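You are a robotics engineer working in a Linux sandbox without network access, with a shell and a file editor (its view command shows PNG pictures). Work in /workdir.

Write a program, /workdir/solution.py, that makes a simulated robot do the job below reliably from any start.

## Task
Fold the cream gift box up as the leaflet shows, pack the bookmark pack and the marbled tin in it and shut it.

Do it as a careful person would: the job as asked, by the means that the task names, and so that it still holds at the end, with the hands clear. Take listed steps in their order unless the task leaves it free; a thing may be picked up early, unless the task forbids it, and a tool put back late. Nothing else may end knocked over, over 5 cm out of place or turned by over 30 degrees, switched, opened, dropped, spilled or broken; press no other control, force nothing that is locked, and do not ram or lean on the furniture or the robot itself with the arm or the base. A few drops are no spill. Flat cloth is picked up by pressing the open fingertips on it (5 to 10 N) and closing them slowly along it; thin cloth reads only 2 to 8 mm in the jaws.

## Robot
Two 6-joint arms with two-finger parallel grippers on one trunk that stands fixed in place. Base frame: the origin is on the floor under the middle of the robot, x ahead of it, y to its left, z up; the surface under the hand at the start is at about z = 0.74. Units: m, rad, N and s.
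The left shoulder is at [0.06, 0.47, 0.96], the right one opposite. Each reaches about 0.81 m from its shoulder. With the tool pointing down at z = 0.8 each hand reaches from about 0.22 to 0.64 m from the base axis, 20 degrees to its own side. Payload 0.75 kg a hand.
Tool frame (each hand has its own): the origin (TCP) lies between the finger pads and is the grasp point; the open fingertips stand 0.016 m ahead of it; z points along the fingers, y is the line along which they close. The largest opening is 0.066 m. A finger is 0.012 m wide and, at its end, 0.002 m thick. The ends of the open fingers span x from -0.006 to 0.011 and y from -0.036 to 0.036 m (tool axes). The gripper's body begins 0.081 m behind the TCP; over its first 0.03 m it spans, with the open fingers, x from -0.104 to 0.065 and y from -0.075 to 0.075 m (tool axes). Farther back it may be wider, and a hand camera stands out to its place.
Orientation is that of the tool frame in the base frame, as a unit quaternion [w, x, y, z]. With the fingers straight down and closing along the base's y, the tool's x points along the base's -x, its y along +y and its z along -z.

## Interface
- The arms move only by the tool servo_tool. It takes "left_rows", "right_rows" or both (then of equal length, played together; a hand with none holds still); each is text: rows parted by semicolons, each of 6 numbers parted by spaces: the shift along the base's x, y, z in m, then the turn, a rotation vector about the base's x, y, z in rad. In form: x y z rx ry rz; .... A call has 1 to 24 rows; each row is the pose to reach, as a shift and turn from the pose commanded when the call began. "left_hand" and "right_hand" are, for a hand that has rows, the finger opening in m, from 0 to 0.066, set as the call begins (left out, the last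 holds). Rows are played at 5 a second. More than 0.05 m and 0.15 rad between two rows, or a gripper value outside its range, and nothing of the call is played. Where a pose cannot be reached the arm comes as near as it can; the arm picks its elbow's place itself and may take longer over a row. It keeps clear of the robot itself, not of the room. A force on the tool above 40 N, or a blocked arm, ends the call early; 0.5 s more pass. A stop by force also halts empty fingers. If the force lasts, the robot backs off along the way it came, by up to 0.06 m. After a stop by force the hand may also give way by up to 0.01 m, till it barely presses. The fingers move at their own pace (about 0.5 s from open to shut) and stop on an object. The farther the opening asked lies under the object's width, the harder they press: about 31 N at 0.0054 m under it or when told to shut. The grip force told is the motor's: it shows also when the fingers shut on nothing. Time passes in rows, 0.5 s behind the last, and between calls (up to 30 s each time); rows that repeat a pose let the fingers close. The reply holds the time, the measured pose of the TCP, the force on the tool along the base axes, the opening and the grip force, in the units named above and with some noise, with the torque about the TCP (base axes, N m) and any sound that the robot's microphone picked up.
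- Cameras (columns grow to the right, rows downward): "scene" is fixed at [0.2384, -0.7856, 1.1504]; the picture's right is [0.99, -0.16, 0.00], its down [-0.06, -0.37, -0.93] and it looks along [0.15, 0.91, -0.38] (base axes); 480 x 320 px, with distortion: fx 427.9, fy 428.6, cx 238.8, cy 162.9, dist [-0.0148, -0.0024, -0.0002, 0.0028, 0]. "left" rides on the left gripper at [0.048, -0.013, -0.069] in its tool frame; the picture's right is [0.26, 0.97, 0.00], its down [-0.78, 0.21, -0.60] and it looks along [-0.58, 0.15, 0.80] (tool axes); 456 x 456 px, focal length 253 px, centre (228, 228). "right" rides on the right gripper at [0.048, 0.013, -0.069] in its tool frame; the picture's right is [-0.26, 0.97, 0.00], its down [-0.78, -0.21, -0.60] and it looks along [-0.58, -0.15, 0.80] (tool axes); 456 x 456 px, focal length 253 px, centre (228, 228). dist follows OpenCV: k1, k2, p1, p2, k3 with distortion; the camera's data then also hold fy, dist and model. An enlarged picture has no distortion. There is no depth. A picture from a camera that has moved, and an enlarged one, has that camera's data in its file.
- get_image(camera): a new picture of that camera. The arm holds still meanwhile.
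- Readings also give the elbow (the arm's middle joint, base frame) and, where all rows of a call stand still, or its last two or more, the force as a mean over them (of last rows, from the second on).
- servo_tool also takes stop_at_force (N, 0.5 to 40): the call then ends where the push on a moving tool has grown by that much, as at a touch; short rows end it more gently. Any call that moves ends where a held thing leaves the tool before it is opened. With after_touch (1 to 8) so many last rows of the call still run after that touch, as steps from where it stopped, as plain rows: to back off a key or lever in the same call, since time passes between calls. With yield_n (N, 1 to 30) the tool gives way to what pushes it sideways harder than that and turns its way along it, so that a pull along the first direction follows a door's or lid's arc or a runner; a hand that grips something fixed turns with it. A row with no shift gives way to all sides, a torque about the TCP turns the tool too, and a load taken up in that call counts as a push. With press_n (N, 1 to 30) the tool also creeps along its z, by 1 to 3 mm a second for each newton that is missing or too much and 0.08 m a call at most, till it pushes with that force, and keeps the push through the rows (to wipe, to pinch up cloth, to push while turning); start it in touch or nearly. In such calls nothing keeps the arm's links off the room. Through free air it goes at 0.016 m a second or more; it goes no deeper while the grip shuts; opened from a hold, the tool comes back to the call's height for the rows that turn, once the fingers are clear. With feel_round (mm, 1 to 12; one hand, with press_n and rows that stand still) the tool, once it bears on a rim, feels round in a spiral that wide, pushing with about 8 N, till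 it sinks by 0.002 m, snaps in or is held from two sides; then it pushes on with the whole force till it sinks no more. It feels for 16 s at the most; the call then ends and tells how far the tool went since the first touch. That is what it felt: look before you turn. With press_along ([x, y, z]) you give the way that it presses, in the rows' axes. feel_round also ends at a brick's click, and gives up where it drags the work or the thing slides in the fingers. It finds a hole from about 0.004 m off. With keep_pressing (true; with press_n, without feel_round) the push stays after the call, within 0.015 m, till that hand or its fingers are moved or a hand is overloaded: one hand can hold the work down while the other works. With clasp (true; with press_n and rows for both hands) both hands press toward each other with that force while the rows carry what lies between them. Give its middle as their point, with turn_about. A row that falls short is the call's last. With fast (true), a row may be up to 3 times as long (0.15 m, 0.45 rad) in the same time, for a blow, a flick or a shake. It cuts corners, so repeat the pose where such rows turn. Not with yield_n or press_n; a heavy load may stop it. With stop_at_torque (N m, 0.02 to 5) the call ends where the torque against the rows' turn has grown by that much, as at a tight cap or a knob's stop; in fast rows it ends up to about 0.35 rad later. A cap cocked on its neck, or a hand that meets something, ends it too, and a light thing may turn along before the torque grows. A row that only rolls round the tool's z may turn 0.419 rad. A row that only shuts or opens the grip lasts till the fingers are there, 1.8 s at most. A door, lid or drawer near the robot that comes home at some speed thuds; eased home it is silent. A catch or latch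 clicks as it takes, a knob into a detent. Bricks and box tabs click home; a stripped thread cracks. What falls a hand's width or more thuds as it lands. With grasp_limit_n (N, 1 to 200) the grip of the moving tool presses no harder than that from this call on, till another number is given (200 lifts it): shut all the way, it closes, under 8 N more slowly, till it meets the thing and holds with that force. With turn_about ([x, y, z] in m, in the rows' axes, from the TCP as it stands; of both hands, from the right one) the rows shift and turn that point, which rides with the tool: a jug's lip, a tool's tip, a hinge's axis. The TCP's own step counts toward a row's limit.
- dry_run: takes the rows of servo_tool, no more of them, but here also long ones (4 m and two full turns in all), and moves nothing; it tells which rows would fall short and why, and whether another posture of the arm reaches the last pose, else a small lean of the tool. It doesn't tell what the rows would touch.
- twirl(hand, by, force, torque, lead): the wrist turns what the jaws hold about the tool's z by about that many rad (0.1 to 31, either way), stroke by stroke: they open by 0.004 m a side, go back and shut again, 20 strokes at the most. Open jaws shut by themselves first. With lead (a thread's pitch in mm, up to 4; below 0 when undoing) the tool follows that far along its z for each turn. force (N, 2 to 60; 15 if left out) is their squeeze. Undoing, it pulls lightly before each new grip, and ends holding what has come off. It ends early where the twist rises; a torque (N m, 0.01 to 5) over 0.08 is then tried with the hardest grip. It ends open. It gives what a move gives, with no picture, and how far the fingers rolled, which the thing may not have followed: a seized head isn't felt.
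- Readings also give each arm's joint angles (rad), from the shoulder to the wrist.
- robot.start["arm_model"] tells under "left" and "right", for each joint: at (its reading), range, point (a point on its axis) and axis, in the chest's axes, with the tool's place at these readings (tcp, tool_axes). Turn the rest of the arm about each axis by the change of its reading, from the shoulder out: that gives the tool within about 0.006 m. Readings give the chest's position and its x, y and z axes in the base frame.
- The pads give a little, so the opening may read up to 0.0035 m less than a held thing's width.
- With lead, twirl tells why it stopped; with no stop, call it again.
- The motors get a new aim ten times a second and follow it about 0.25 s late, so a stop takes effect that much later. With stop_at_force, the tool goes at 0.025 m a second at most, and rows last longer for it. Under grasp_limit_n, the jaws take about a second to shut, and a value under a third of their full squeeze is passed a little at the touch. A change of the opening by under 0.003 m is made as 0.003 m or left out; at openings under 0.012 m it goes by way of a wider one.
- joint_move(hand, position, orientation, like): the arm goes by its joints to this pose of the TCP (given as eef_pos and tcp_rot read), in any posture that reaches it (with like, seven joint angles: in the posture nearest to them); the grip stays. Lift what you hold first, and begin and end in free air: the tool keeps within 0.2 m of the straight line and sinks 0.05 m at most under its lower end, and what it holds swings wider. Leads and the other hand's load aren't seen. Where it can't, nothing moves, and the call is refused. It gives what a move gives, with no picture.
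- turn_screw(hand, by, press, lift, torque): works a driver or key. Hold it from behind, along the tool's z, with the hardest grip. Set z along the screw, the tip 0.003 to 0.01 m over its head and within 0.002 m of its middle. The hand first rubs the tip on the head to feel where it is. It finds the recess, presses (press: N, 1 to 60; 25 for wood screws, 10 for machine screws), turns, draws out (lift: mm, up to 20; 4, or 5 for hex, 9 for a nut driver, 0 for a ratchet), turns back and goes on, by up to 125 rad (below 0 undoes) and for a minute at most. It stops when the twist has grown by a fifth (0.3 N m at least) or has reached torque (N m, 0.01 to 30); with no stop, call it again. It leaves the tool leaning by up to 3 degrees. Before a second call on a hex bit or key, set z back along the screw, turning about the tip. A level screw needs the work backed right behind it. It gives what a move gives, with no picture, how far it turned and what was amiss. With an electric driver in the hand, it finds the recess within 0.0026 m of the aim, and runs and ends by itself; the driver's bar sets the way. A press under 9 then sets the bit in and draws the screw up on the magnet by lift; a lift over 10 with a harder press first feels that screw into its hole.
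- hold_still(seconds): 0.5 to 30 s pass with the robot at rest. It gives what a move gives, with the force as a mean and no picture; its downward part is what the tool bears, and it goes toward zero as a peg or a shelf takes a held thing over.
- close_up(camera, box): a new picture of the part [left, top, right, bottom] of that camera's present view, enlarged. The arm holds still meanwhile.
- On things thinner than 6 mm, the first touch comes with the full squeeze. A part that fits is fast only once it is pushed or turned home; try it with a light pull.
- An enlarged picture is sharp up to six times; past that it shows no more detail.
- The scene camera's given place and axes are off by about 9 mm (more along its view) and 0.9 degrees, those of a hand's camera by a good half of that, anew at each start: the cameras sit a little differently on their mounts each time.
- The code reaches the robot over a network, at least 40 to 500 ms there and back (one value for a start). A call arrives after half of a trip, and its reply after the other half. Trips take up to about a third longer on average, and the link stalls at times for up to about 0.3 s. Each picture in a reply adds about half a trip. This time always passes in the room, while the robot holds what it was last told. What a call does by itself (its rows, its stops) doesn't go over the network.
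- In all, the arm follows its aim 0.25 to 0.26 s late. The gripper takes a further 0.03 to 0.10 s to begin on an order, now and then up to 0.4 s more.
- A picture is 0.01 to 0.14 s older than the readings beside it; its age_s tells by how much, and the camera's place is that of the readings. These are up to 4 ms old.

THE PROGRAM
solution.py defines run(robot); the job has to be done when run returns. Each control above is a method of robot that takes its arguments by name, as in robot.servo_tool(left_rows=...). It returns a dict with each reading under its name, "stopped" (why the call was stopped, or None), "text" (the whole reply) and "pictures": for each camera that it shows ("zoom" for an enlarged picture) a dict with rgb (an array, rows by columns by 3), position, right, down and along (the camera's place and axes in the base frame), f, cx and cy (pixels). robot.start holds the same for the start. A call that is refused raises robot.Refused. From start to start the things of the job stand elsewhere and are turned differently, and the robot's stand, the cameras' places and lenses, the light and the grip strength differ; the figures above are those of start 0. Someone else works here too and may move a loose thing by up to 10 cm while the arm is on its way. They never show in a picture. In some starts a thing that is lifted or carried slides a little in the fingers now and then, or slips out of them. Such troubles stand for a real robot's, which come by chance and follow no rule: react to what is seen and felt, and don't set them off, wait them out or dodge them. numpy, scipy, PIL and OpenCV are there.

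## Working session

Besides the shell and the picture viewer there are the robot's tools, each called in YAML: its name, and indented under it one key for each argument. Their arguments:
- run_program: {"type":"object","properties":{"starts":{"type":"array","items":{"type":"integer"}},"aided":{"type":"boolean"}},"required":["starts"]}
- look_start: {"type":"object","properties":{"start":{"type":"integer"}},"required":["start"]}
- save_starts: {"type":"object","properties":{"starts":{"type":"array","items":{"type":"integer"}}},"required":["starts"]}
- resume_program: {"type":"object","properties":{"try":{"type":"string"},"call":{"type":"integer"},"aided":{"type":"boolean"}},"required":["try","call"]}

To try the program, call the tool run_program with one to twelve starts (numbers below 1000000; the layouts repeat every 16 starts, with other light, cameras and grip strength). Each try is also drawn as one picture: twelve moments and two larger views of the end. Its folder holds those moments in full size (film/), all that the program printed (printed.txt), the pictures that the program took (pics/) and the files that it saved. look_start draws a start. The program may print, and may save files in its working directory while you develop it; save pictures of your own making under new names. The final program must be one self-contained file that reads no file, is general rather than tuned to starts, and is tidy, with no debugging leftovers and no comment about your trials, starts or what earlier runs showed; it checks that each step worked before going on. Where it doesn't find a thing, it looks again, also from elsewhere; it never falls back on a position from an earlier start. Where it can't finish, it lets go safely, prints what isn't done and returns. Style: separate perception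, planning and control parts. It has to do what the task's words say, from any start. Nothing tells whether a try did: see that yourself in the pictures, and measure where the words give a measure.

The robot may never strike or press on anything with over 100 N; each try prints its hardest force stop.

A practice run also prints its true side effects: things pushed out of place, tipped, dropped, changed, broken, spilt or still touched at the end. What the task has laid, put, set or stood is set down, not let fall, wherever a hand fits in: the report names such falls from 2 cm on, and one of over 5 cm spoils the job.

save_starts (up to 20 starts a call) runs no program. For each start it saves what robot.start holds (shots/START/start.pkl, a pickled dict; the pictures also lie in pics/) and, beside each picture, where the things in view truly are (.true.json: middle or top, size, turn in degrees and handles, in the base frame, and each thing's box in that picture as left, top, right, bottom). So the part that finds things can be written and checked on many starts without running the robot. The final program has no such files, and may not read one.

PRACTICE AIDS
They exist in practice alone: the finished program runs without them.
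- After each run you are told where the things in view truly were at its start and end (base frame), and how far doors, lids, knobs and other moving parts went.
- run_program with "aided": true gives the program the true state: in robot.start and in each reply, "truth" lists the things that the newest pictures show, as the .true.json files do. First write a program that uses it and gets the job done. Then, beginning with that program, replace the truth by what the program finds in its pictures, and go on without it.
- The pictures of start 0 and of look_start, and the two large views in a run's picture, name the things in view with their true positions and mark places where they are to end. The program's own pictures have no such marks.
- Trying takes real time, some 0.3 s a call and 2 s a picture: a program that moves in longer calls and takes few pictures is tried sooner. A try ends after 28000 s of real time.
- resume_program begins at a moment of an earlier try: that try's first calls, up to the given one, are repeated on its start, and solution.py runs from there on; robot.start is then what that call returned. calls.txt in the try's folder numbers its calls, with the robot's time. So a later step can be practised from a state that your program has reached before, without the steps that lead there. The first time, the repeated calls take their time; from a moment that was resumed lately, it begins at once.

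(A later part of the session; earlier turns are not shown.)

```bash
cd /workdir && cat dev/prim.py
```

```text
Z=np.array([0,0,1.])
def setup12(b):
    b.a['left'].dq=np.array([0.8745,0.3423,-0.5602,-1.666,1.2834,4.716])*D
    b.a['right'].dq=np.array([0.3089,-0.0764,0.0818,-0.076,-0.795,3.1295])*D
def frame(b):
    b.C,b.Y=box_frame(b)
def W(b,x,y,z): return b.C+b.Y@np.array([x,y,z])/1000
def loc(b,p): return np.round(b.Y.T@(p-b.C)*1000,1)
def down(yv): return np.stack([np.cross(yv,-Z),yv,-Z],1)
def say(b,tag,h,only=None):
    w=b.a[h].w; T=b.T; b.said=getattr(b,'said',{})
    ang=' '.join('%s=%.0f%s'%(''.join(x[0] for x in n.split()) if n!='lid flap' else 'flap',t['now'],'' if n in b.fresh else '?') for n,t in sorted(T.items()) if 'now' in t and abs(t['now']-b.said.get(n,0))>1.5)
    b.said.update({n:t['now'] for n,t in T.items() if 'now' in t and abs(t['now']-b.said.get(n,0))>1.5})
    C,Y=box_frame(b); d=loc(b,C)
    snd=[l for l in b.last['text'].split('\n') if 'sound' in l.lower() or 'click' in l.lower()]
    print(b.n,tag,loc(b,b.a[h].tip(w/2)),loc(b,b.a[h].tip(-w/2)),'w%.1f'%(w*1e3),'F%.0f'%b.last[h+'_finger_force'],ang,'| d',d[:2],'%.1f'%(logR(Y@b.Y.T)[2]/D),'t%.0f'%T['box']['tilt'],*snd)
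def opening(a,L,hh,phi):
    c,s=np.cos(phi),np.sin(phi); dv=hh+a*s
    return a*c+np.sqrt(max(L*L-dv*dv,0))
def claw(b,h,H,e,L,th0,a,phi,F,lean,s,N=15,f0=-2.0,squeeze=None,hold=0,name='',da=8.4,fast=False):
    frame(b); Hw=W(b,H[0],H[1],0); ew=b.Y@np.array([e[0],e[1],0.]); k=np.cross(ew,Z)
    R=lambda f: rv(k*f*D)@rv(ew*lean*D)@down(s*ew)
    A=lambda z,f,w,n=0,a=a: tip(Hw-ew*a/1000+Z*(z+2.5+3*abs(np.sin(lean*D))+2*np.sin(max(f,0)*D))/1000,R(f),-s*w/2000,F=Z*n)
    if th0>4: f0=0
    hh=L*np.sin(th0*D); w0=a+L*np.cos(th0*D)
    go(b,**{h:A(hh+25,f0,66)},hands={h:0.066})
    b.move(**{h:[A(6,f0,66),A(0,f0,66),A(0,f0,66,N/2),A(0,f0,66,N)]},step=0.02)
    if th0<=4: say(b,name+' down',h)
    b.move(**{h:A(0,f0,w0,N)},hands={h:0.0},hold=3,grasp_limit_n=F); say(b,name+' close',h)
    w0=b.a[h].w*1000; a2=w0-L*np.cos(th0*D)
    fs=np.linspace(f0,phi,int(np.ceil((phi-f0)/da))+1)[1:]
    b.move(**{h:[A(0,f,opening(a2,L,hh,f*D),N) for f in fs]},astep=.44 if fast else .149,**({'fast':True} if fast else {})); say(b,'  roll',h)
    if squeeze:
        b.move(**{h:A(1,squeeze[1],2,5,4)},hands={h:0.0},hold=4,grasp_limit_n=squeeze[0]); say(b,'  squeeze',h)
    if hold: b.call('hold_still',seconds=hold)
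    w=b.a[h].w*1000
    if w<15:
        b.move(**{h:A(2,-5,w,0,2)})
        b.move(**{h:[A(4,-5,w,0,2)]*2+[A(L+20,-5,w,0,-4)]},hands={h:0.03})
    else:
        b.move(**{h:A(0,phi*.45,w,5)})
        b.move(**{h:[A(6,phi*.45,w)]*2+[A(L*.6+15,0,w)]},hands={h:min(0.066,w/1000+.016)})
    say(b,'  open',h)
def drag(b,h,grip,C2,yaw2,R0):
    frame(b); g=np.array([grip[0],grip[1],0])/1000
    P=lambda C,Y,z,n=0: tip(C+Y@g+Z*z/1000,Y@b.Y.T@R0,F=Z*n)
    go(b,**{h:P(b.C,b.Y,70)},hands={h:0.066})
    b.move(**{h:[P(b.C,b.Y,10),P(b.C,b.Y,3.5),P(b.C,b.Y,3.5,5)]})
    C2=np.array([C2[0],C2[1],.74]); Y2=Rz(yaw2*D)
    b.move(**{h:P(C2,Y2,3.5,5)},step=0.015,astep=.06)
    b.move(**{h:[P(C2,Y2,10),P(C2,Y2,70)]}); say(b,'drag',h)
def lean_tool(b,h,yv,leanv):
    "fingers down, closing along box direction yv, body leaning by the rotation towards box direction leanv (deg)"
    v=b.Y@np.array([leanv[0],leanv[1],0.]); return rv(np.cross(Z,v)*D)@down(b.Y@np.array([yv[0],yv[1],0.]))
def hold_on(b,h,P,R,N=12):
    go(b,**{h:tip(W(b,P[0],P[1],80),R)},hands={h:0.0})
    b.move(**{h:[tip(W(b,P[0],P[1],10),R),tip(W(b,P[0],P[1],4),R),tip(W(b,P[0],P[1],4),R,F=Z*N)]})
def lift(b,h,dz=0.08,**k):
    p,R=b.a[h].goal[:2]; b.move(**{h:[(p+Z*.006,R),(p+Z*dz,R)]},**k)
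def ear(b,h,sx,sy,s,leanv=(0,0),peak=165,hold=0,name='',r=42,zt=28,M=0.06):
    frame(b); al=b.T['right side' if sx>0 else 'left side']['now']*D
    lv=np.array([leanv[0],leanv[1],0.])
    def P(th,z=zt,out=0,m=0):
        th*=D; d=np.array([-sx*np.sin(th),sy*np.cos(th),0]); n=np.array([-sx*np.cos(th),-sy*np.sin(th),0])
        R=lean_tool(b,h,s*n,d*(d@lv))
        p=np.array([sx*(91.5+out),sy*63.2,z])+d*r
        return tip(W(b,*p),R,F=-b.Y@n*m/(r/1000))
    o=zt/np.tan(al)
    go(b,**{h:P(0,80,o+2)},hands={h:0.03})
    b.move(**{h:P(0,zt,o+2)},free=True)
    b.move(**{h:P(0,zt,o)},hands={h:0.004},hold=2,grasp_limit_n=25); say(b,name+' fork',h)
    ths=np.linspace(0,peak,22)[1:]
    b.move(**{h:[P(t,zt,o*max(0,1-t/200),M) for t in ths]},astep=.149); say(b,'  turned',h)
    if hold: b.call('hold_still',seconds=hold)
    b.move(**{h:[P(t,zt,o*.7) for t in np.linspace(peak,92,10)[1:]]},astep=.149,hands={h:0.014})
    b.move(**{h:[P(92,zt,o*.7)]*2+[P(92,75,o)]},hands={h:0.025}); say(b,'  open',h)

def chk(h,g):
    q=ik(h,g[0],g[1]); return np.round(q,2)

def park(b,h,y=230,z=130):
    sg=SIDE[h]; go(b,**{h:tip(np.array([.36,sg*y/1000,.74+z/1000]),tool(-sg*90*D,10*D))})
def scoop(b,h,x=0,N=8):
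    frame(b); ew=b.Y@np.array([0,1.,0]); k=b.Y@np.array([1.,0,0])
    R=lambda t: rv(k*t*D)@down(ew)
    O=lambda y,z,t,w,F=(0,0): tip(W(b,x,y,z),R(t),-w/2000,F=b.Y@np.array([0,F[0],F[1]]))
    go(b,**{h:O(-150,70,40,60)},hands={h:0.06})
    b.move(**{h:[O(-142,10,40,60),O(-138,2,40,60),O(-128,1.5,40,60)]},step=.02); say(b,'under',h)
    b.move(**{h:[O(-115,2,40,60,(-4,-2)),O(-108,7,40,60,(-5,-5)),O(-101,14,40,60,(-5,-6))]},step=.008); say(b,' lift',h)
    b.move(**{h:[O(-90,25,40,60,(-7,-6)),O(-78,33,38,60,(-9,-3)),O(-68,37,36,60,(-10,0))]},step=.008); say(b,' up',h)
    shot(b,'scene',W(b,0,-50,40),0.12,'up')
    b.move(**{h:O(-68,37,33,42,(-10,0))},hands={h:0.042},hold=1,grasp_limit_n=200); say(b,' near',h)
    b.move(**{h:[O(-68,37,20,42,(-4,8)),O(-68,37,8,42,(-2,12)),O(-69,32,0,42,(0,12))]},step=.008,astep=.08); say(b,' over',h)
    shot(b,'scene',W(b,0,-50,40),0.12,'over')
    b.move(**{h:[O(-69,18,0,36,(0,12))]},step=.006,hands={h:0.036}); say(b,' down',h)
    b.move(**{h:[O(-68,16,0,10,(0,5))]},hands={h:0.0},hold=5); say(b,' pinch',h)
    shot(b,'scene',W(b,0,-50,40),0.12,'pinch')
def swing(h,a,c,m):
    "m poses from a to c: tool axis by the short way, roll joint linear"
    q5a,q5c=ik(h,a[0],a[1])[5],ik(h,c[0],c[1])[5]; za,zc=a[1][:,2],c[1][:,2]; ax=np.cross(za,zc); n=np.linalg.norm(ax); ax=ax/max(n,1e-9)*np.arctan2(n,za@zc); out=[]
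    for t in np.arange(1,m+1)/m:
        p=a[0]+(c[0]-a[0])*t; R=rv(ax*t)@a[1]; out.append((p,R@Rz(q5a+(q5c-q5a)*t-ik(h,p,R)[5])))
    return out
def go(b,hands={},**g):
    cur={h:b.a[h].goal for h in g}
    m=max(int(max(np.linalg.norm(g[h][0]-cur[h][0])/.07,abs(ik(h,*g[h][:2])[5]-ik(h,*cur[h][:2])[5])/.35,np.linalg.norm(g[h][1][:,2]-cur[h][1][:,2])/.2))+1 for h in g)
    return b.move(**{h:swing(h,cur[h],g[h],m) for h in g},hands=hands,step=.14,astep=.44,fast=True,hold=1)
def claw2(b,h,H,e,L,th0,a,phi,s,lean=0,N=18,F=12,over=0,hold=0,name='',side=0,top=None):
    frame(b); Hw=W(b,H[0],H[1],0); ew=b.Y@np.array([e[0],e[1],0.]); k=np.cross(ew,Z)
    if s is None: s=min((1,-1),key=lambda s:max(abs(ik(h,Hw,rv(k*f*D)@down(s*ew))[5]) for f in (0,23,46)))
    R=lambda f: rv(k*f*D)@rv(ew*lean*D)@down(s*ew)
    A=lambda z,f,w,n=0,a=a: tip(Hw-ew*a/1000+Z*(z+2.5+3*abs(np.sin(lean*D))+2*np.sin(max(f,0)*D))/1000,R(f),-s*w/2000,F=Z*n)
    f0=0 if th0>4 else -2.5
    hh=L*np.sin(th0*D); w0=a+L*np.cos(th0*D)
    go(b,**{h:A((top or hh)+20,f0,66,0,a-side)},hands={h:0.066})
    b.move(**{h:[A(10,f0,66,0,a-side),A(6,f0,66),A(0,f0,66),A(0,f0,66,N/2),A(0,f0,66,N)]},step=0.02)
    b.move(**{h:A(0,f0,w0,N)},hands={h:0.0},hold=3,grasp_limit_n=F); say(b,name+' close',h)
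    w0=b.a[h].w*1000; a2=w0-L*np.cos(th0*D)
    fs=np.linspace(f0,phi,int(np.ceil((phi-f0)/8.4))+1)[1:]
    b.move(**{h:[A(0,f,opening(a2,L,hh,f*D),N) for f in fs]},astep=.149); say(b,'  roll',h)
    if over:
        b.move(**{h:A(0,phi,10,N*.7)},hands={h:0.0},hold=4,grasp_limit_n=over); say(b,'  over',h)
    if hold: b.call('hold_still',seconds=hold); say(b,'  held',h)
    w=b.a[h].w*1000; w2=min(66,max(w+16,50))
    b.move(**{h:[A(0,phi*.8,(w+w2)/2,5),A(3,phi*.6,w2),A(8,phi*.4,w2),A((top or L*.8)+20,0,w2)]},hands={h:w2/1000},grasp_limit_n=200)
    say(b,'  open',h)
def scoop2(b,h,x=0,t0=40,r=38):
    frame(b); ew=b.Y@np.array([0,1.,0]); k=b.Y@np.array([1.,0,0]); th0=b.T['front wall']['now']
    R=lambda t: rv(k*t*D)@down(ew)
    O=lambda y,z,t,w,F=(0,0): tip(W(b,x,y,z),R(t),-w/2000,F=b.Y@np.array([0,F[0],F[1]]))
    arc=lambda a: O(-66.6-r*np.cos(a*D)-1.4*np.sin(a*D),max(1.4+r*np.sin(a*D)-1.4*np.cos(a*D),2),t0,66,(-5*np.sin(a*D),-5*np.cos(a*D)))
    go(b,**{h:O(-150,70,t0,66)},hands={h:0.066})
    b.move(**{h:[O(-140,12,t0,66),O(-130,3,t0,66),O(-115,3,t0,66)]},step=.02); say(b,'under',h)
    b.move(**{h:[arc(a) for a in np.arange(10,51,10)]},step=.01); say(b,' lift',h)
    shot(b,'scene',W(b,0,-50,40),0.11,'lift')
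    b.move(**{h:[arc(a) for a in np.arange(60,91,10)]},step=.01); say(b,' up',h)
    shot(b,'scene',W(b,0,-50,40),0.11,'up')
    b.move(**{h:O(-68,39,t0,42,(-6,0))},hands={h:0.042},hold=1); say(b,' near',h)
    b.move(**{h:[O(-68,39,20,42,(-4,4)),O(-68,39,8,42,(-2,8)),O(-69,34,0,42,(0,8))]},step=.008,astep=.08); say(b,' over',h)
    shot(b,'scene',W(b,0,-50,40),0.11,'over')
    b.move(**{h:[O(-69,20,0,36,(0,8))]},step=.006,hands={h:0.036}); say(b,' down',h)
    shot(b,'scene',W(b,0,-50,40),0.11,'down')
    b.move(**{h:[O(-68,16,0,10,(0,4))]},hands={h:0.0},hold=5); say(b,' pinch',h)
    shot(b,'scene',W(b,0,-50,40),0.11,'pinch')
def scoop3(b,h,g,x=0,t0=40,r=38,ri=35,pics=False):
    frame(b); ew=b.Y@np.array([0,1.,0]); k=b.Y@np.array([1.,0,0]); th0=b.T['front wall']['now']
    R=lambda t: rv(k*t*D)@down(ew)
    O=lambda y,z,t,w,F=(0,0): tip(W(b,x,y,z),R(t),-w/2000,F=b.Y@np.array([0,F[0],F[1]]))
    arc=lambda a,f=5: O(-66.6-r*np.cos(a*D)-1.4*np.sin(a*D),max(1.4+r*np.sin(a*D)-1.4*np.cos(a*D),2),t0,66,(-f*np.sin(a*D),-f*np.cos(a*D)))
    def I(e,t,f=6):
        y=-59.9+ri*np.cos(e*D)+1.4*np.sin(e*D); z=48.5-ri*np.sin(e*D)+1.4*np.cos(e*D); w=(y+68.5)/np.cos(t*D)
        return tip(W(b,x,y,z),R(t),w/2000,F=Z*f*np.cos(e*D)),w/1000
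    go(b,**{h:O(-150,70,t0,66)},hands={h:0.066})
    b.move(**{h:[O(-140,12,t0,66),O(-130,3,t0,66),O(-115,3,t0,66)]+[arc(a,5*(a>th0)) for a in np.arange(10,91,10)]},step=.015); say(b,' up',h)
    p,w=I(-5,20)
    b.move(**{h:[O(-68,38,t0,w*1e3,(-5,0))]*2+[O(-68,38,28,w*1e3,(-4,0)),p,I(15,20)[0]]},hands={h:w},step=.008,astep=.1); say(b,' over',h)
    if pics: shot(b,'scene',W(b,0,-50,40),0.11,'over')
    q,Rl=b.a[g].goal[:2]
    b.move(**{g:[(q+Z*.006,Rl),(q+Z*.05+ew*.05,Rl),(q+Z*.08+ew*.1,Rl)]}); say(b,' free',h)
    for e in (35,60):
        p,w=I(e,0); b.move(**{h:p},hands={h:w},step=.008,astep=.1,hold=1); say(b,' e%d'%e,h)
    b.move(**{h:I(90,0)[0]},hands={h:0.0},hold=5,step=.005); say(b,' pinch',h); print([l for l in b.last['text'].split('\n') if not l.startswith(('left','right','chest','time'))][:3])
    b.move(**{h:[O(-68,14,0,10)]*2+[O(-68,80,0,10)]},hands={h:0.04}); say(b,' open',h)
    if pics: shot(b,'scene',W(b,0,-50,40),0.11,'end')
def go(b,hands={},**g):
    cur={h:b.a[h].goal for h in g}; q0={h:b.a[h].q for h in g}
    up={h:(g[h][0]+Z*.02,g[h][1]) for h in g}
    m=max(int(max(np.linalg.norm(up[h][0]-cur[h][0])/.07,abs(ik(h,*up[h])[5]-ik(h,*cur[h][:2])[5])/.35,np.linalg.norm(g[h][1][:,2]-cur[h][1][:,2])/.2))+1 for h in g)
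    r=b.move(**{h:swing(h,cur[h],up[h],m)+[(g[h][0]+Z*z,g[h][1]) for z in (.01,.003,0)] for h in g},hands=hands,step=.14,astep=.44,fast=True)
    if not r['stopped']:
        for h in g: b.a[h].learn(q0[h])
    b.errs=getattr(b,'errs',[])+[b.err(h)[0] for h in g]
    return r
def go(b,hands={},**g):
    cur={h:b.a[h].goal for h in g}; q0={h:b.a[h].q for h in g}
    up={h:(g[h][0]+Z*.022,g[h][1]) for h in g}
    m=max(int(max(np.linalg.norm(up[h][0]-cur[h][0])/.07,abs(ik(h,*up[h])[5]-ik(h,*cur[h][:2])[5])/.35,np.linalg.norm(g[h][1][:,2]-cur[h][1][:,2])/.2))+1 for h in g)
    b.move(**{h:swing(h,cur[h],up[h],m) for h in g},hands=hands,step=.14,astep=.44,fast=True)
    r=b.move(**g,step=.008,free=True)
    for h in g: b.a[h].firm=True
    b.errs=getattr(b,'errs',[])+[b.err(h)[0] for h in g]
    return r
def fold(b,h,nm,H,e,L,amax):
    for st in range(6):
        th=b.T[nm]['now']; last=th>25; a=min(60-L*np.cos(th*D),amax if last else 24)
        claw2(b,h,H,e,L,th,a,46 if last else 42 if th>4 else 32,None,N=13,over=22 if last else 0,hold=4 if last else 0,name=nm)
        if last: break
def strip(b,h,g,x=0,ri=35,pics=False):
    frame(b); ew=b.Y@np.array([0,1.,0]); k=b.Y@np.array([1.,0,0])
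    R=lambda t: rv(k*t*D)@down(ew)
    def pt(h1,h2,h3,r,off=1.4):
        d=lambda a: np.array([-np.cos(a*D),np.sin(a*D)]); a=h1+h2+h3
        return np.array([-66.6,1.4])+47.1*d(h1)+6.7*d(h1+h2)+r*d(a)+off*d(a-90),d(a+90)
    def at(p,t,w,side,f=0,n=(0,0)): return tip(W(b,x,*p),R(t),side*w/2000,F=-b.Y@np.array([0,n[0],n[1]])*f)
    a2=b.T['wall top']['now']; a3=b.T['inner wall']['now']
    if b.T['front wall']['now']<25:
        e,_=pt(0,a2,a3,44); u=np.array([np.sin(45*D),-np.cos(45*D)]); t0=e+u*10; t0[1]=max(t0[1],2.5)
        go(b,**{h:at(t0+[-30,25],45,32,-1)},hands={h:0.032})
        path=[at(t0+[-22,0],45,32,-1),at(t0,45,32,-1)]
        for h1 in np.arange(8,89,8):
            p,n=pt(h1,a2+min(h1,20),a3+min(h1,8),36); path.append(at(p,45,32,-1,3,n))
        b.move(**{h:path},step=.015,hold=5); say(b,'pass1',h)
        if pics: shot(b,'scene',W(b,0,-50,40),0.11,'pass1')
        b.move(**{h:[at(p+[-25,25],45,32,-1),at(p+[-80,30],45,32,-1)]}); say(b,' back',h)
    a1=b.T['front wall']['now']; a2=b.T['wall top']['now']; a3=b.T['inner wall']['now']; frame(b)
    p,n=pt(a1,a2,a3,ri,3.4); w=48
    b.move(**{h:at(p-n*20+[0,10],40,w,1)},hands={h:w/1000},grasp_limit_n=200)
    b.move(**{h:at(p-n*8,40,w,1)},free=True)
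    path=[]
    for h1 in np.linspace(a1,90,7):
        p,n=pt(h1,a2+min(h1-a1,20),a3+min(h1-a1,8),ri,3); path.append(at(p,40,w,1,3,n))
    b.move(**{h:path},step=.015); say(b,' up',h)
    if pics: shot(b,'scene',W(b,0,-50,40),0.11,'up')
    path=[]
    for f in np.linspace(0,1,7)[1:]:
        p,n=pt(90,a2+20+(97-a2-20)*f,a3+8,ri,2); path.append(at(p,40-20*f,w,1,6,n))
    b.move(**{h:path},step=.015); say(b,' over',h)
    if pics: shot(b,'scene',W(b,0,-50,40),0.11,'over')
    q,Rl=b.a[g].goal[:2]
    b.move(**{g:[(q+Z*.006,Rl),(q+Z*.05+ew*.04,Rl),(q+Z*.06+ew*.07,Rl)]}); say(b,' free',h)
    for e in (35,62):
        p,n=pt(90,90,e,ri); w=p[0]+68.5; b.move(**{h:at(p,0,w,1,6*np.cos(e*D),(0,-1))},hands={h:w/1000},step=.008,astep=.1,hold=1); say(b,' e%d'%e,h)
    b.move(**{h:at((-58.5,14),0,9.5,1)},hands={h:0.0},hold=5,step=.005); say(b,' pinch',h)
    print([l for l in b.last['text'].split('\n') if not l.startswith(('left','right','chest','time','stops'))][:3])
    if pics: shot(b,'scene',W(b,0,-50,40),0.11,'pinch')
def hold2(b,h,P,lean,s,N=10):
    R=lean_tool(b,h,(s,0),(0,lean))
    go(b,**{h:tip(W(b,P[0],P[1],70),R)},hands={h:0.06})
    b.move(**{h:[tip(W(b,P[0],P[1],10),R),tip(W(b,P[0],P[1],5),R),tip(W(b,P[0],P[1],5),R,F=Z*N)]})
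def ear2(b,h,sx,sy,s,leanv=(0,0),peak=165,hold=0,name='',r=42,zt=28,M=0.06):
    frame(b); al=b.T['right side' if sx>0 else 'left side']['now']*D
    lv=np.array([leanv[0],leanv[1],0.])
    def P(th,z=zt,out=0,m=0):
        th*=D; d=np.array([-sx*np.sin(th),sy*np.cos(th),0]); n=np.array([-sx*np.cos(th),-sy*np.sin(th),0])
        R=lean_tool(b,h,s*n,d*(d@lv))
        p=np.array([sx*(91.5+out),sy*63.2,z])+d*r
        return tip(W(b,*p),R,F=-b.Y@n*m/(r/1000))
    o=zt/np.tan(al); rest=.56*(peak-12)+2
    go(b,**{h:P(0,75,o+2)},hands={h:0.03})
    b.move(**{h:P(0,zt,o+2)},free=True)
    b.move(**{h:P(0,zt,o*.5)},hands={h:0.004},hold=2,grasp_limit_n=25); say(b,name+' fork',h)
    ths=np.linspace(0,peak,20)[1:]
    b.move(**{h:[P(t,zt-2*np.sin(t*D),o*.5*max(0,1-t/40),M) for t in ths]},astep=.149); say(b,'  turned',h)
    if hold: b.call('hold_still',seconds=hold)
    b.move(**{h:[P(t,zt-2,0,M*(t-rest)/(peak-rest)) for t in np.linspace(peak,rest,10)[1:]]},astep=.149); say(b,'  back',h)
    b.move(**{h:[P(rest,zt,o*.5)]*2+[P(rest,75,o)]},hands={h:0.025}); say(b,'  open',h)
def strip2(b,h,g,x=0,ri=35,t=40,pics=False):
    frame(b); ew=b.Y@np.array([0,1.,0]); k=b.Y@np.array([1.,0,0])
    R=lambda t: rv(k*t*D)@down(ew)
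    def pt(h1,h2,h3,r,off=1.4):
        d=lambda a: np.array([-np.cos(a*D),np.sin(a*D)]); a=h1+h2+h3
        return np.array([-66.6,1.4])+47.1*d(h1)+6.7*d(h1+h2)+r*d(a)+off*d(a-90),d(a+90)
    def at(p,t,w,side,f=0,n=(0,0)): return tip(W(b,x,*p),R(t),side*w/2000,F=-b.Y@np.array([0,n[0],n[1]])*f)
    a2=b.T['wall top']['now']; a3=b.T['inner wall']['now']
    fl=np.array([-np.sin((t-20)*D),np.cos((t-20)*D)]); nf=np.array([fl[1],-fl[0]])
    def push(h1):
        m=min(1,h1/60); h2,h3=a2+20*m,a3+16*m
        if h1+h2+h3<110-t: return pt(h1,h2,h3,44)[0]-fl*12-nf*3
        return pt(h1,h2,h3,32,3.4)[0]
    p=push(0); p[1]=max(p[1],3); w=min(20,(p[1]-3)/np.sin(t*D))
    go(b,**{h:at(p+[-18,35],t,w,1)},hands={h:w/1000})
    b.move(**{h:[at(p+[-12,0],t,w,1),at(p,t,w,1)]+[at(push(a),t,w,1,2,nf) for a in (4,8,12,16,20)]},step=.012,grasp_limit_n=200); say(b,'lift',h)
    if pics: shot(b,'scene',W(b,0,-70,40),0.12,'lift')
    w=46
    b.move(**{h:[at(push(a),t,w,1,2+a/45,(1,0)) for a in np.linspace(28,90,9)]},hands={h:w/1000},step=.016); say(b,' up',h)
    if pics: shot(b,'scene',W(b,0,-50,40),0.11,'up')
    path=[]
    for f in np.linspace(0,1,7)[1:]:
        p,n=pt(90,a2+20+(70-a2-20)*f,a3+16+(30-a3-16)*f,32+3*f,3.4-1.4*f); path.append(at(p,t-20*f,w,1,6,n+[.7*f,0]))
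    b.move(**{h:path},step=.012); say(b,' over',h)
    if pics: shot(b,'scene',W(b,0,-50,40),0.11,'over')
    q,Rl=b.a[g].goal[:2]
    b.move(**{g:[(q+Z*.006,Rl),(q+Z*.06+ew*.03,Rl),(q+Z*.08+ew*.09,Rl)]}); say(b,' free',h)
    for e in (35,62):
        p,n=pt(90,68+e/6,22+e*5/6,ri); w=p[0]+68.5; b.move(**{h:at(p,0,w,1,7*np.cos(e*D)+2,(0,-1))},hands={h:w/1000},step=.008,astep=.1,hold=1); say(b,' e%d'%e,h)
    b.move(**{h:at((-58.5,14),0,9.5,1,2,(0,-1))},hands={h:0.0},hold=5,step=.005); say(b,' pinch',h)
    print([l for l in b.last['text'].split('\n') if not l.startswith(('left','right','chest','time','stops'))][:3])
    if pics: shot(b,'scene',W(b,0,-50,40),0.11,'pinch')
    b.move(**{h:[at((-58.5,14),0,9.5,1)]*2+[at((-58.5,80),0,9.5,1)]},hands={h:0.04}); say(b,' open',h)
def chain(h1,h2,h3,r,off=1.4):
    d=lambda a: np.array([-np.cos(a*D),np.sin(a*D)]); a=h1+h2+h3
    return np.array([-66.6,1.4])+47.1*d(h1)+6.7*d(h1+h2)+r*d(a)+off*d(a-90)
def lead(b,h,path,off,gain=.8,lim=.012,**k):
    "follow path with the running position correction off (updated in place)"
    r=b.move(**{h:[(g[0]+off,)+tuple(g[1:]) for g in path]},**k)
    e=path[-1][0]+path[-1][1]@TIP-b.a[h].tip(); off+=gain*e; np.clip(off,-lim,lim,out=off)
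    return np.round(b.Y.T@e*1e3,1)
def snd(b): [print('   ',l) for l in b.last['text'].split('\n') if not l.startswith(('left','right','chest','time','stops'))][:3]
def pickplace(b,h,nm,dst,yv):
    frame(b); t=b.T[nm]; c=np.array(t['centre']); c[2]=.74
    Yd=b.Y@np.array([yv[0],yv[1],0.]); best=None
    for yaw in ([t['yaw']*D,t['yaw']*D+np.pi] if 'pack' in nm else np.arange(12)*30*D):
        for s in (1,-1):
            for ln in (0,10,-10,20,-20):
                R0=down(Rz(yaw)[:,0])@Ry(ln*D); R1=down(s*Yd)@Ry(ln*D); qs=[ik(h,c+Z*.02,R0),ik(h,W(b,*dst,20),R1)]
                cost=abs(ln)*.01+sum(10*max(q[1]-1.05,0)+max(abs(q[5])-2.5,0) for q in qs)+.05*abs(qs[0][5]-qs[1][5])
                if best is None or cost<best[0]: best=(cost,R0,R1,ln)
    _,R0,R1,ln=best; print('pick',nm,ln,_)
    go(b,**{h:tip(c+Z*.045,R0)},hands={h:.066})
    b.move(**{h:tip(c+Z*.005,R0)},step=.015); b.move(**{h:tip(c+Z*.005,R0)},hands={h:0.},hold=5,grasp_limit_n=14); say(b,'grip',h)
    b.move(**{h:tip(c+Z*.085,R0)}); w=b.a[h].w
    b.move(**{h:swing(h,b.a[h].goal,tip(W(b,*dst,85),R1),12)},step=.045)
    b.move(**{h:[tip(W(b,*dst,20),R1),tip(W(b,*dst,8),R1)]},step=.015); say(b,'put',h)
    b.move(**{h:[tip(W(b,*dst,8),R1)]*2+[tip(W(b,*dst,90),R1)]},hands={h:min(w+.012,.066)},grasp_limit_n=200)
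def claw3(b,h,H,e,L,th0,a,phi,s=None,N=12,F=12,over=0,hold=0,name='',ao=32):
    frame(b); Hw=W(b,H[0],H[1],0); ew=b.Y@np.array([e[0],e[1],0.]); k=np.cross(ew,Z)
    if s is None: s=min((1,-1),key=lambda s:max(abs(ik(h,Hw,rv(k*f*D)@down(s*ew))[5]) for f in (0,23,46)))
    R=lambda f: rv(k*f*D)@down(s*ew)
    A=lambda z,f,w,n=0,a=a: tip(Hw-ew*a/1000+Z*(z+2.5+2*np.sin(max(f,0)*D))/1000,R(f),-s*w/2000,F=Z*n)
    f0=0 if th0>4 else -2.5
    hh=L*np.sin(th0*D); w0=a+L*np.cos(th0*D)
    go(b,**{h:A(hh+20,f0,66)},hands={h:0.066})
    b.move(**{h:[A(10,f0,66),A(6,f0,66),A(0,f0,66),A(0,f0,66,N/2),A(0,f0,66,N)]},step=0.02)
    b.move(**{h:A(0,f0,w0,N)},hands={h:0.0},hold=3,grasp_limit_n=F); say(b,name+' close',h)
    w0=b.a[h].w*1000; a2=w0-L*np.cos(th0*D)
    fs=np.linspace(f0,phi,int(np.ceil((phi-f0)/8.4))+1)[1:]
    b.move(**{h:[A(0,f,opening(a2,L,hh,f*D),N) for f in fs]},astep=.149); say(b,'  roll',h)
    w=b.a[h].w*1000
    if over:
        b.move(**{h:[A(0,phi,w+(4-w)*t,N*.7,a+(ao-a)*t) for t in (.2,.4,.6,.8,1)]},hands={h:0.0},hold=2,grasp_limit_n=over); say(b,'  over',h)
        b.move(**{h:A(-2,phi,4,N,ao)},hold=5*hold); say(b,'  held',h)
        d=loc(b,b.a[h].tip())-[H[0],H[1],1.4]; u=-(d[0]*e[0]+d[1]*e[1]); r=np.hypot(u,d[2]); t0=180-np.degrees(np.arctan2(d[2],u))
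        P=lambda t,f,z=0: tip(Hw+ew*r*np.cos(t*D)/1000+Z*(1.4+z+r*np.sin(t*D))/1000,R(f))
        b.move(**{h:[P(t0+(97-t0)*x,phi+(7-phi)*x) for x in np.linspace(0,1,7)[1:]]},grasp_limit_n=200); say(b,'  back',h)
        b.move(**{h:[P(97,7)]*2+[P(97,7,40)]},hands={h:0.03})
    else:
        w2=min(66,max(w+16,50))
        b.move(**{h:[A(1,phi*.7,(w+w2)/2,3),A(4,phi*.5,w2),A(8,phi*.4,w2),A(L*.8+20,0,w2)]},hands={h:w2/1000},grasp_limit_n=200)
    say(b,'  open',h)
def claw4(b,h,H,e,L,th0,a,phi,s=None,N=12,F=12,over=0,hold=0,name=''):
    frame(b); Hw=W(b,H[0],H[1],0); ew=b.Y@np.array([e[0],e[1],0.]); k=np.cross(ew,Z)
    if s is None: s=min((1,-1),key=lambda s:max(abs(ik(h,Hw,rv(k*f*D)@down(s*ew))[5]) for f in (0,23,46)))
    R=lambda f: rv(k*f*D)@down(s*ew)
    A=lambda z,f,w,n=0,a=a: tip(Hw-ew*a/1000+Z*(z+2.5+2*np.sin(max(f,0)*D))/1000,R(f),-s*w/2000,F=Z*n)
    f0=0 if th0>4 else -2.5
    hh=L*np.sin(th0*D); w0=a+L*np.cos(th0*D)
    go(b,**{h:A(hh+20,f0,66)},hands={h:0.066})
    b.move(**{h:[A(10,f0,66),A(6,f0,66),A(0,f0,66),A(0,f0,66,N/2),A(0,f0,66,N)]},step=0.02)
    b.move(**{h:A(0,f0,w0,N)},hands={h:0.0},hold=3,grasp_limit_n=F); say(b,name+' close',h)
    w0=b.a[h].w*1000; a2=w0-L*np.cos(th0*D)
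    fs=np.linspace(f0,phi,int(np.ceil((phi-f0)/8.4))+1)[1:]
    b.move(**{h:[A(0,f,opening(a2,L,hh,f*D),N) for f in fs]},astep=.149); say(b,'  roll',h)
    w=b.a[h].w*1000
    if over:
        b.move(**{h:A(0,phi,7,N)},hands={h:0.0},hold=4+5*hold,grasp_limit_n=over); say(b,'  over',h)
        w=b.a[h].w*1000
        b.move(**{h:A(0,phi-2,17,5)},hands={h:.017},grasp_limit_n=200)
        b.move(**{h:A(0,phi-8,27,4)},hands={h:.027})
        b.move(**{h:[A(0,28,38,3),A(2,18,38),A(8,10,38)]},hands={h:.038},astep=.149); say(b,'  loose',h)
        b.move(**{h:[A(10,8,50),A(L+15,0,50)]},hands={h:.05},astep=.149)
    else:
        w2=min(66,max(w+16,50))
        b.move(**{h:[A(1,phi*.7,(w+w2)/2,3),A(4,phi*.5,w2),A(8,phi*.4,w2),A(L*.8+20,0,w2)]},hands={h:w2/1000},grasp_limit_n=200)
    say(b,'  open',h)
def lidpt(bw,l,s,d=0):
    "point of the lid in the box's y-z plane: s from its hinge, d towards its inner side"
    u=lambda a: np.array([np.cos(a*D),np.sin(a*D)])
    return np.array([66.6,1.4])+47*u(bw)+s*u(bw+l)+d*u(bw+l+90)
def ear3(b,h,sx,sy,s,th0,leanv=(0,0),peak=165,hold=2,name='',r=42,zt=30,M=0.06):
    frame(b); al=b.T['right side' if sx>0 else 'left side']['now']*D
    lv=np.array([leanv[0],leanv[1],0.])
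    def P(th,z=zt,out=0,m=0):
        th*=D; d=np.array([-sx*np.sin(th),sy*np.cos(th),0]); n=np.array([-sx*np.cos(th),-sy*np.sin(th),0])
        R=lean_tool(b,h,s*n,d*(d@lv))
        p=np.array([sx*(91.5+out),sy*63.2,z])+d*r
        return tip(W(b,*p),R,F=-b.Y@n*m/(r/1000))
    o=zt/np.tan(al); rest=.56*(peak-12)+6; off=np.zeros(3)
    go(b,**{h:P(th0,75,o+2)},hands={h:0.03})
    b.move(**{h:P(th0,zt,o+2)},free=True)
    b.move(**{h:P(th0,zt,o*.5)},hands={h:0.004},hold=2,grasp_limit_n=25); say(b,name+' fork',h)
    ths=np.linspace(th0,peak-15,int((peak-th0)/8))[1:]
    e=lead(b,h,[P(t,zt,o*.5*max(0,1-t/40),M) for t in ths],off,astep=.149); say(b,'  turned %s'%e,h)
    e=lead(b,h,[P(t,zt,0,M) for t in (peak-7,peak)],off,astep=.149,hold=5*hold); say(b,'  peak %s'%e,h)
    b.move(**{h:[P(t,zt,0,M*(t-rest)/(peak-rest)) for t in np.linspace(peak,rest,10)[1:]]},astep=.149); say(b,'  back',h)
    b.move(**{h:[P(rest,zt,o*.5)]*2+[P(rest,75,o)]},hands={h:0.025},grasp_limit_n=200); say(b,'  open',h)
```

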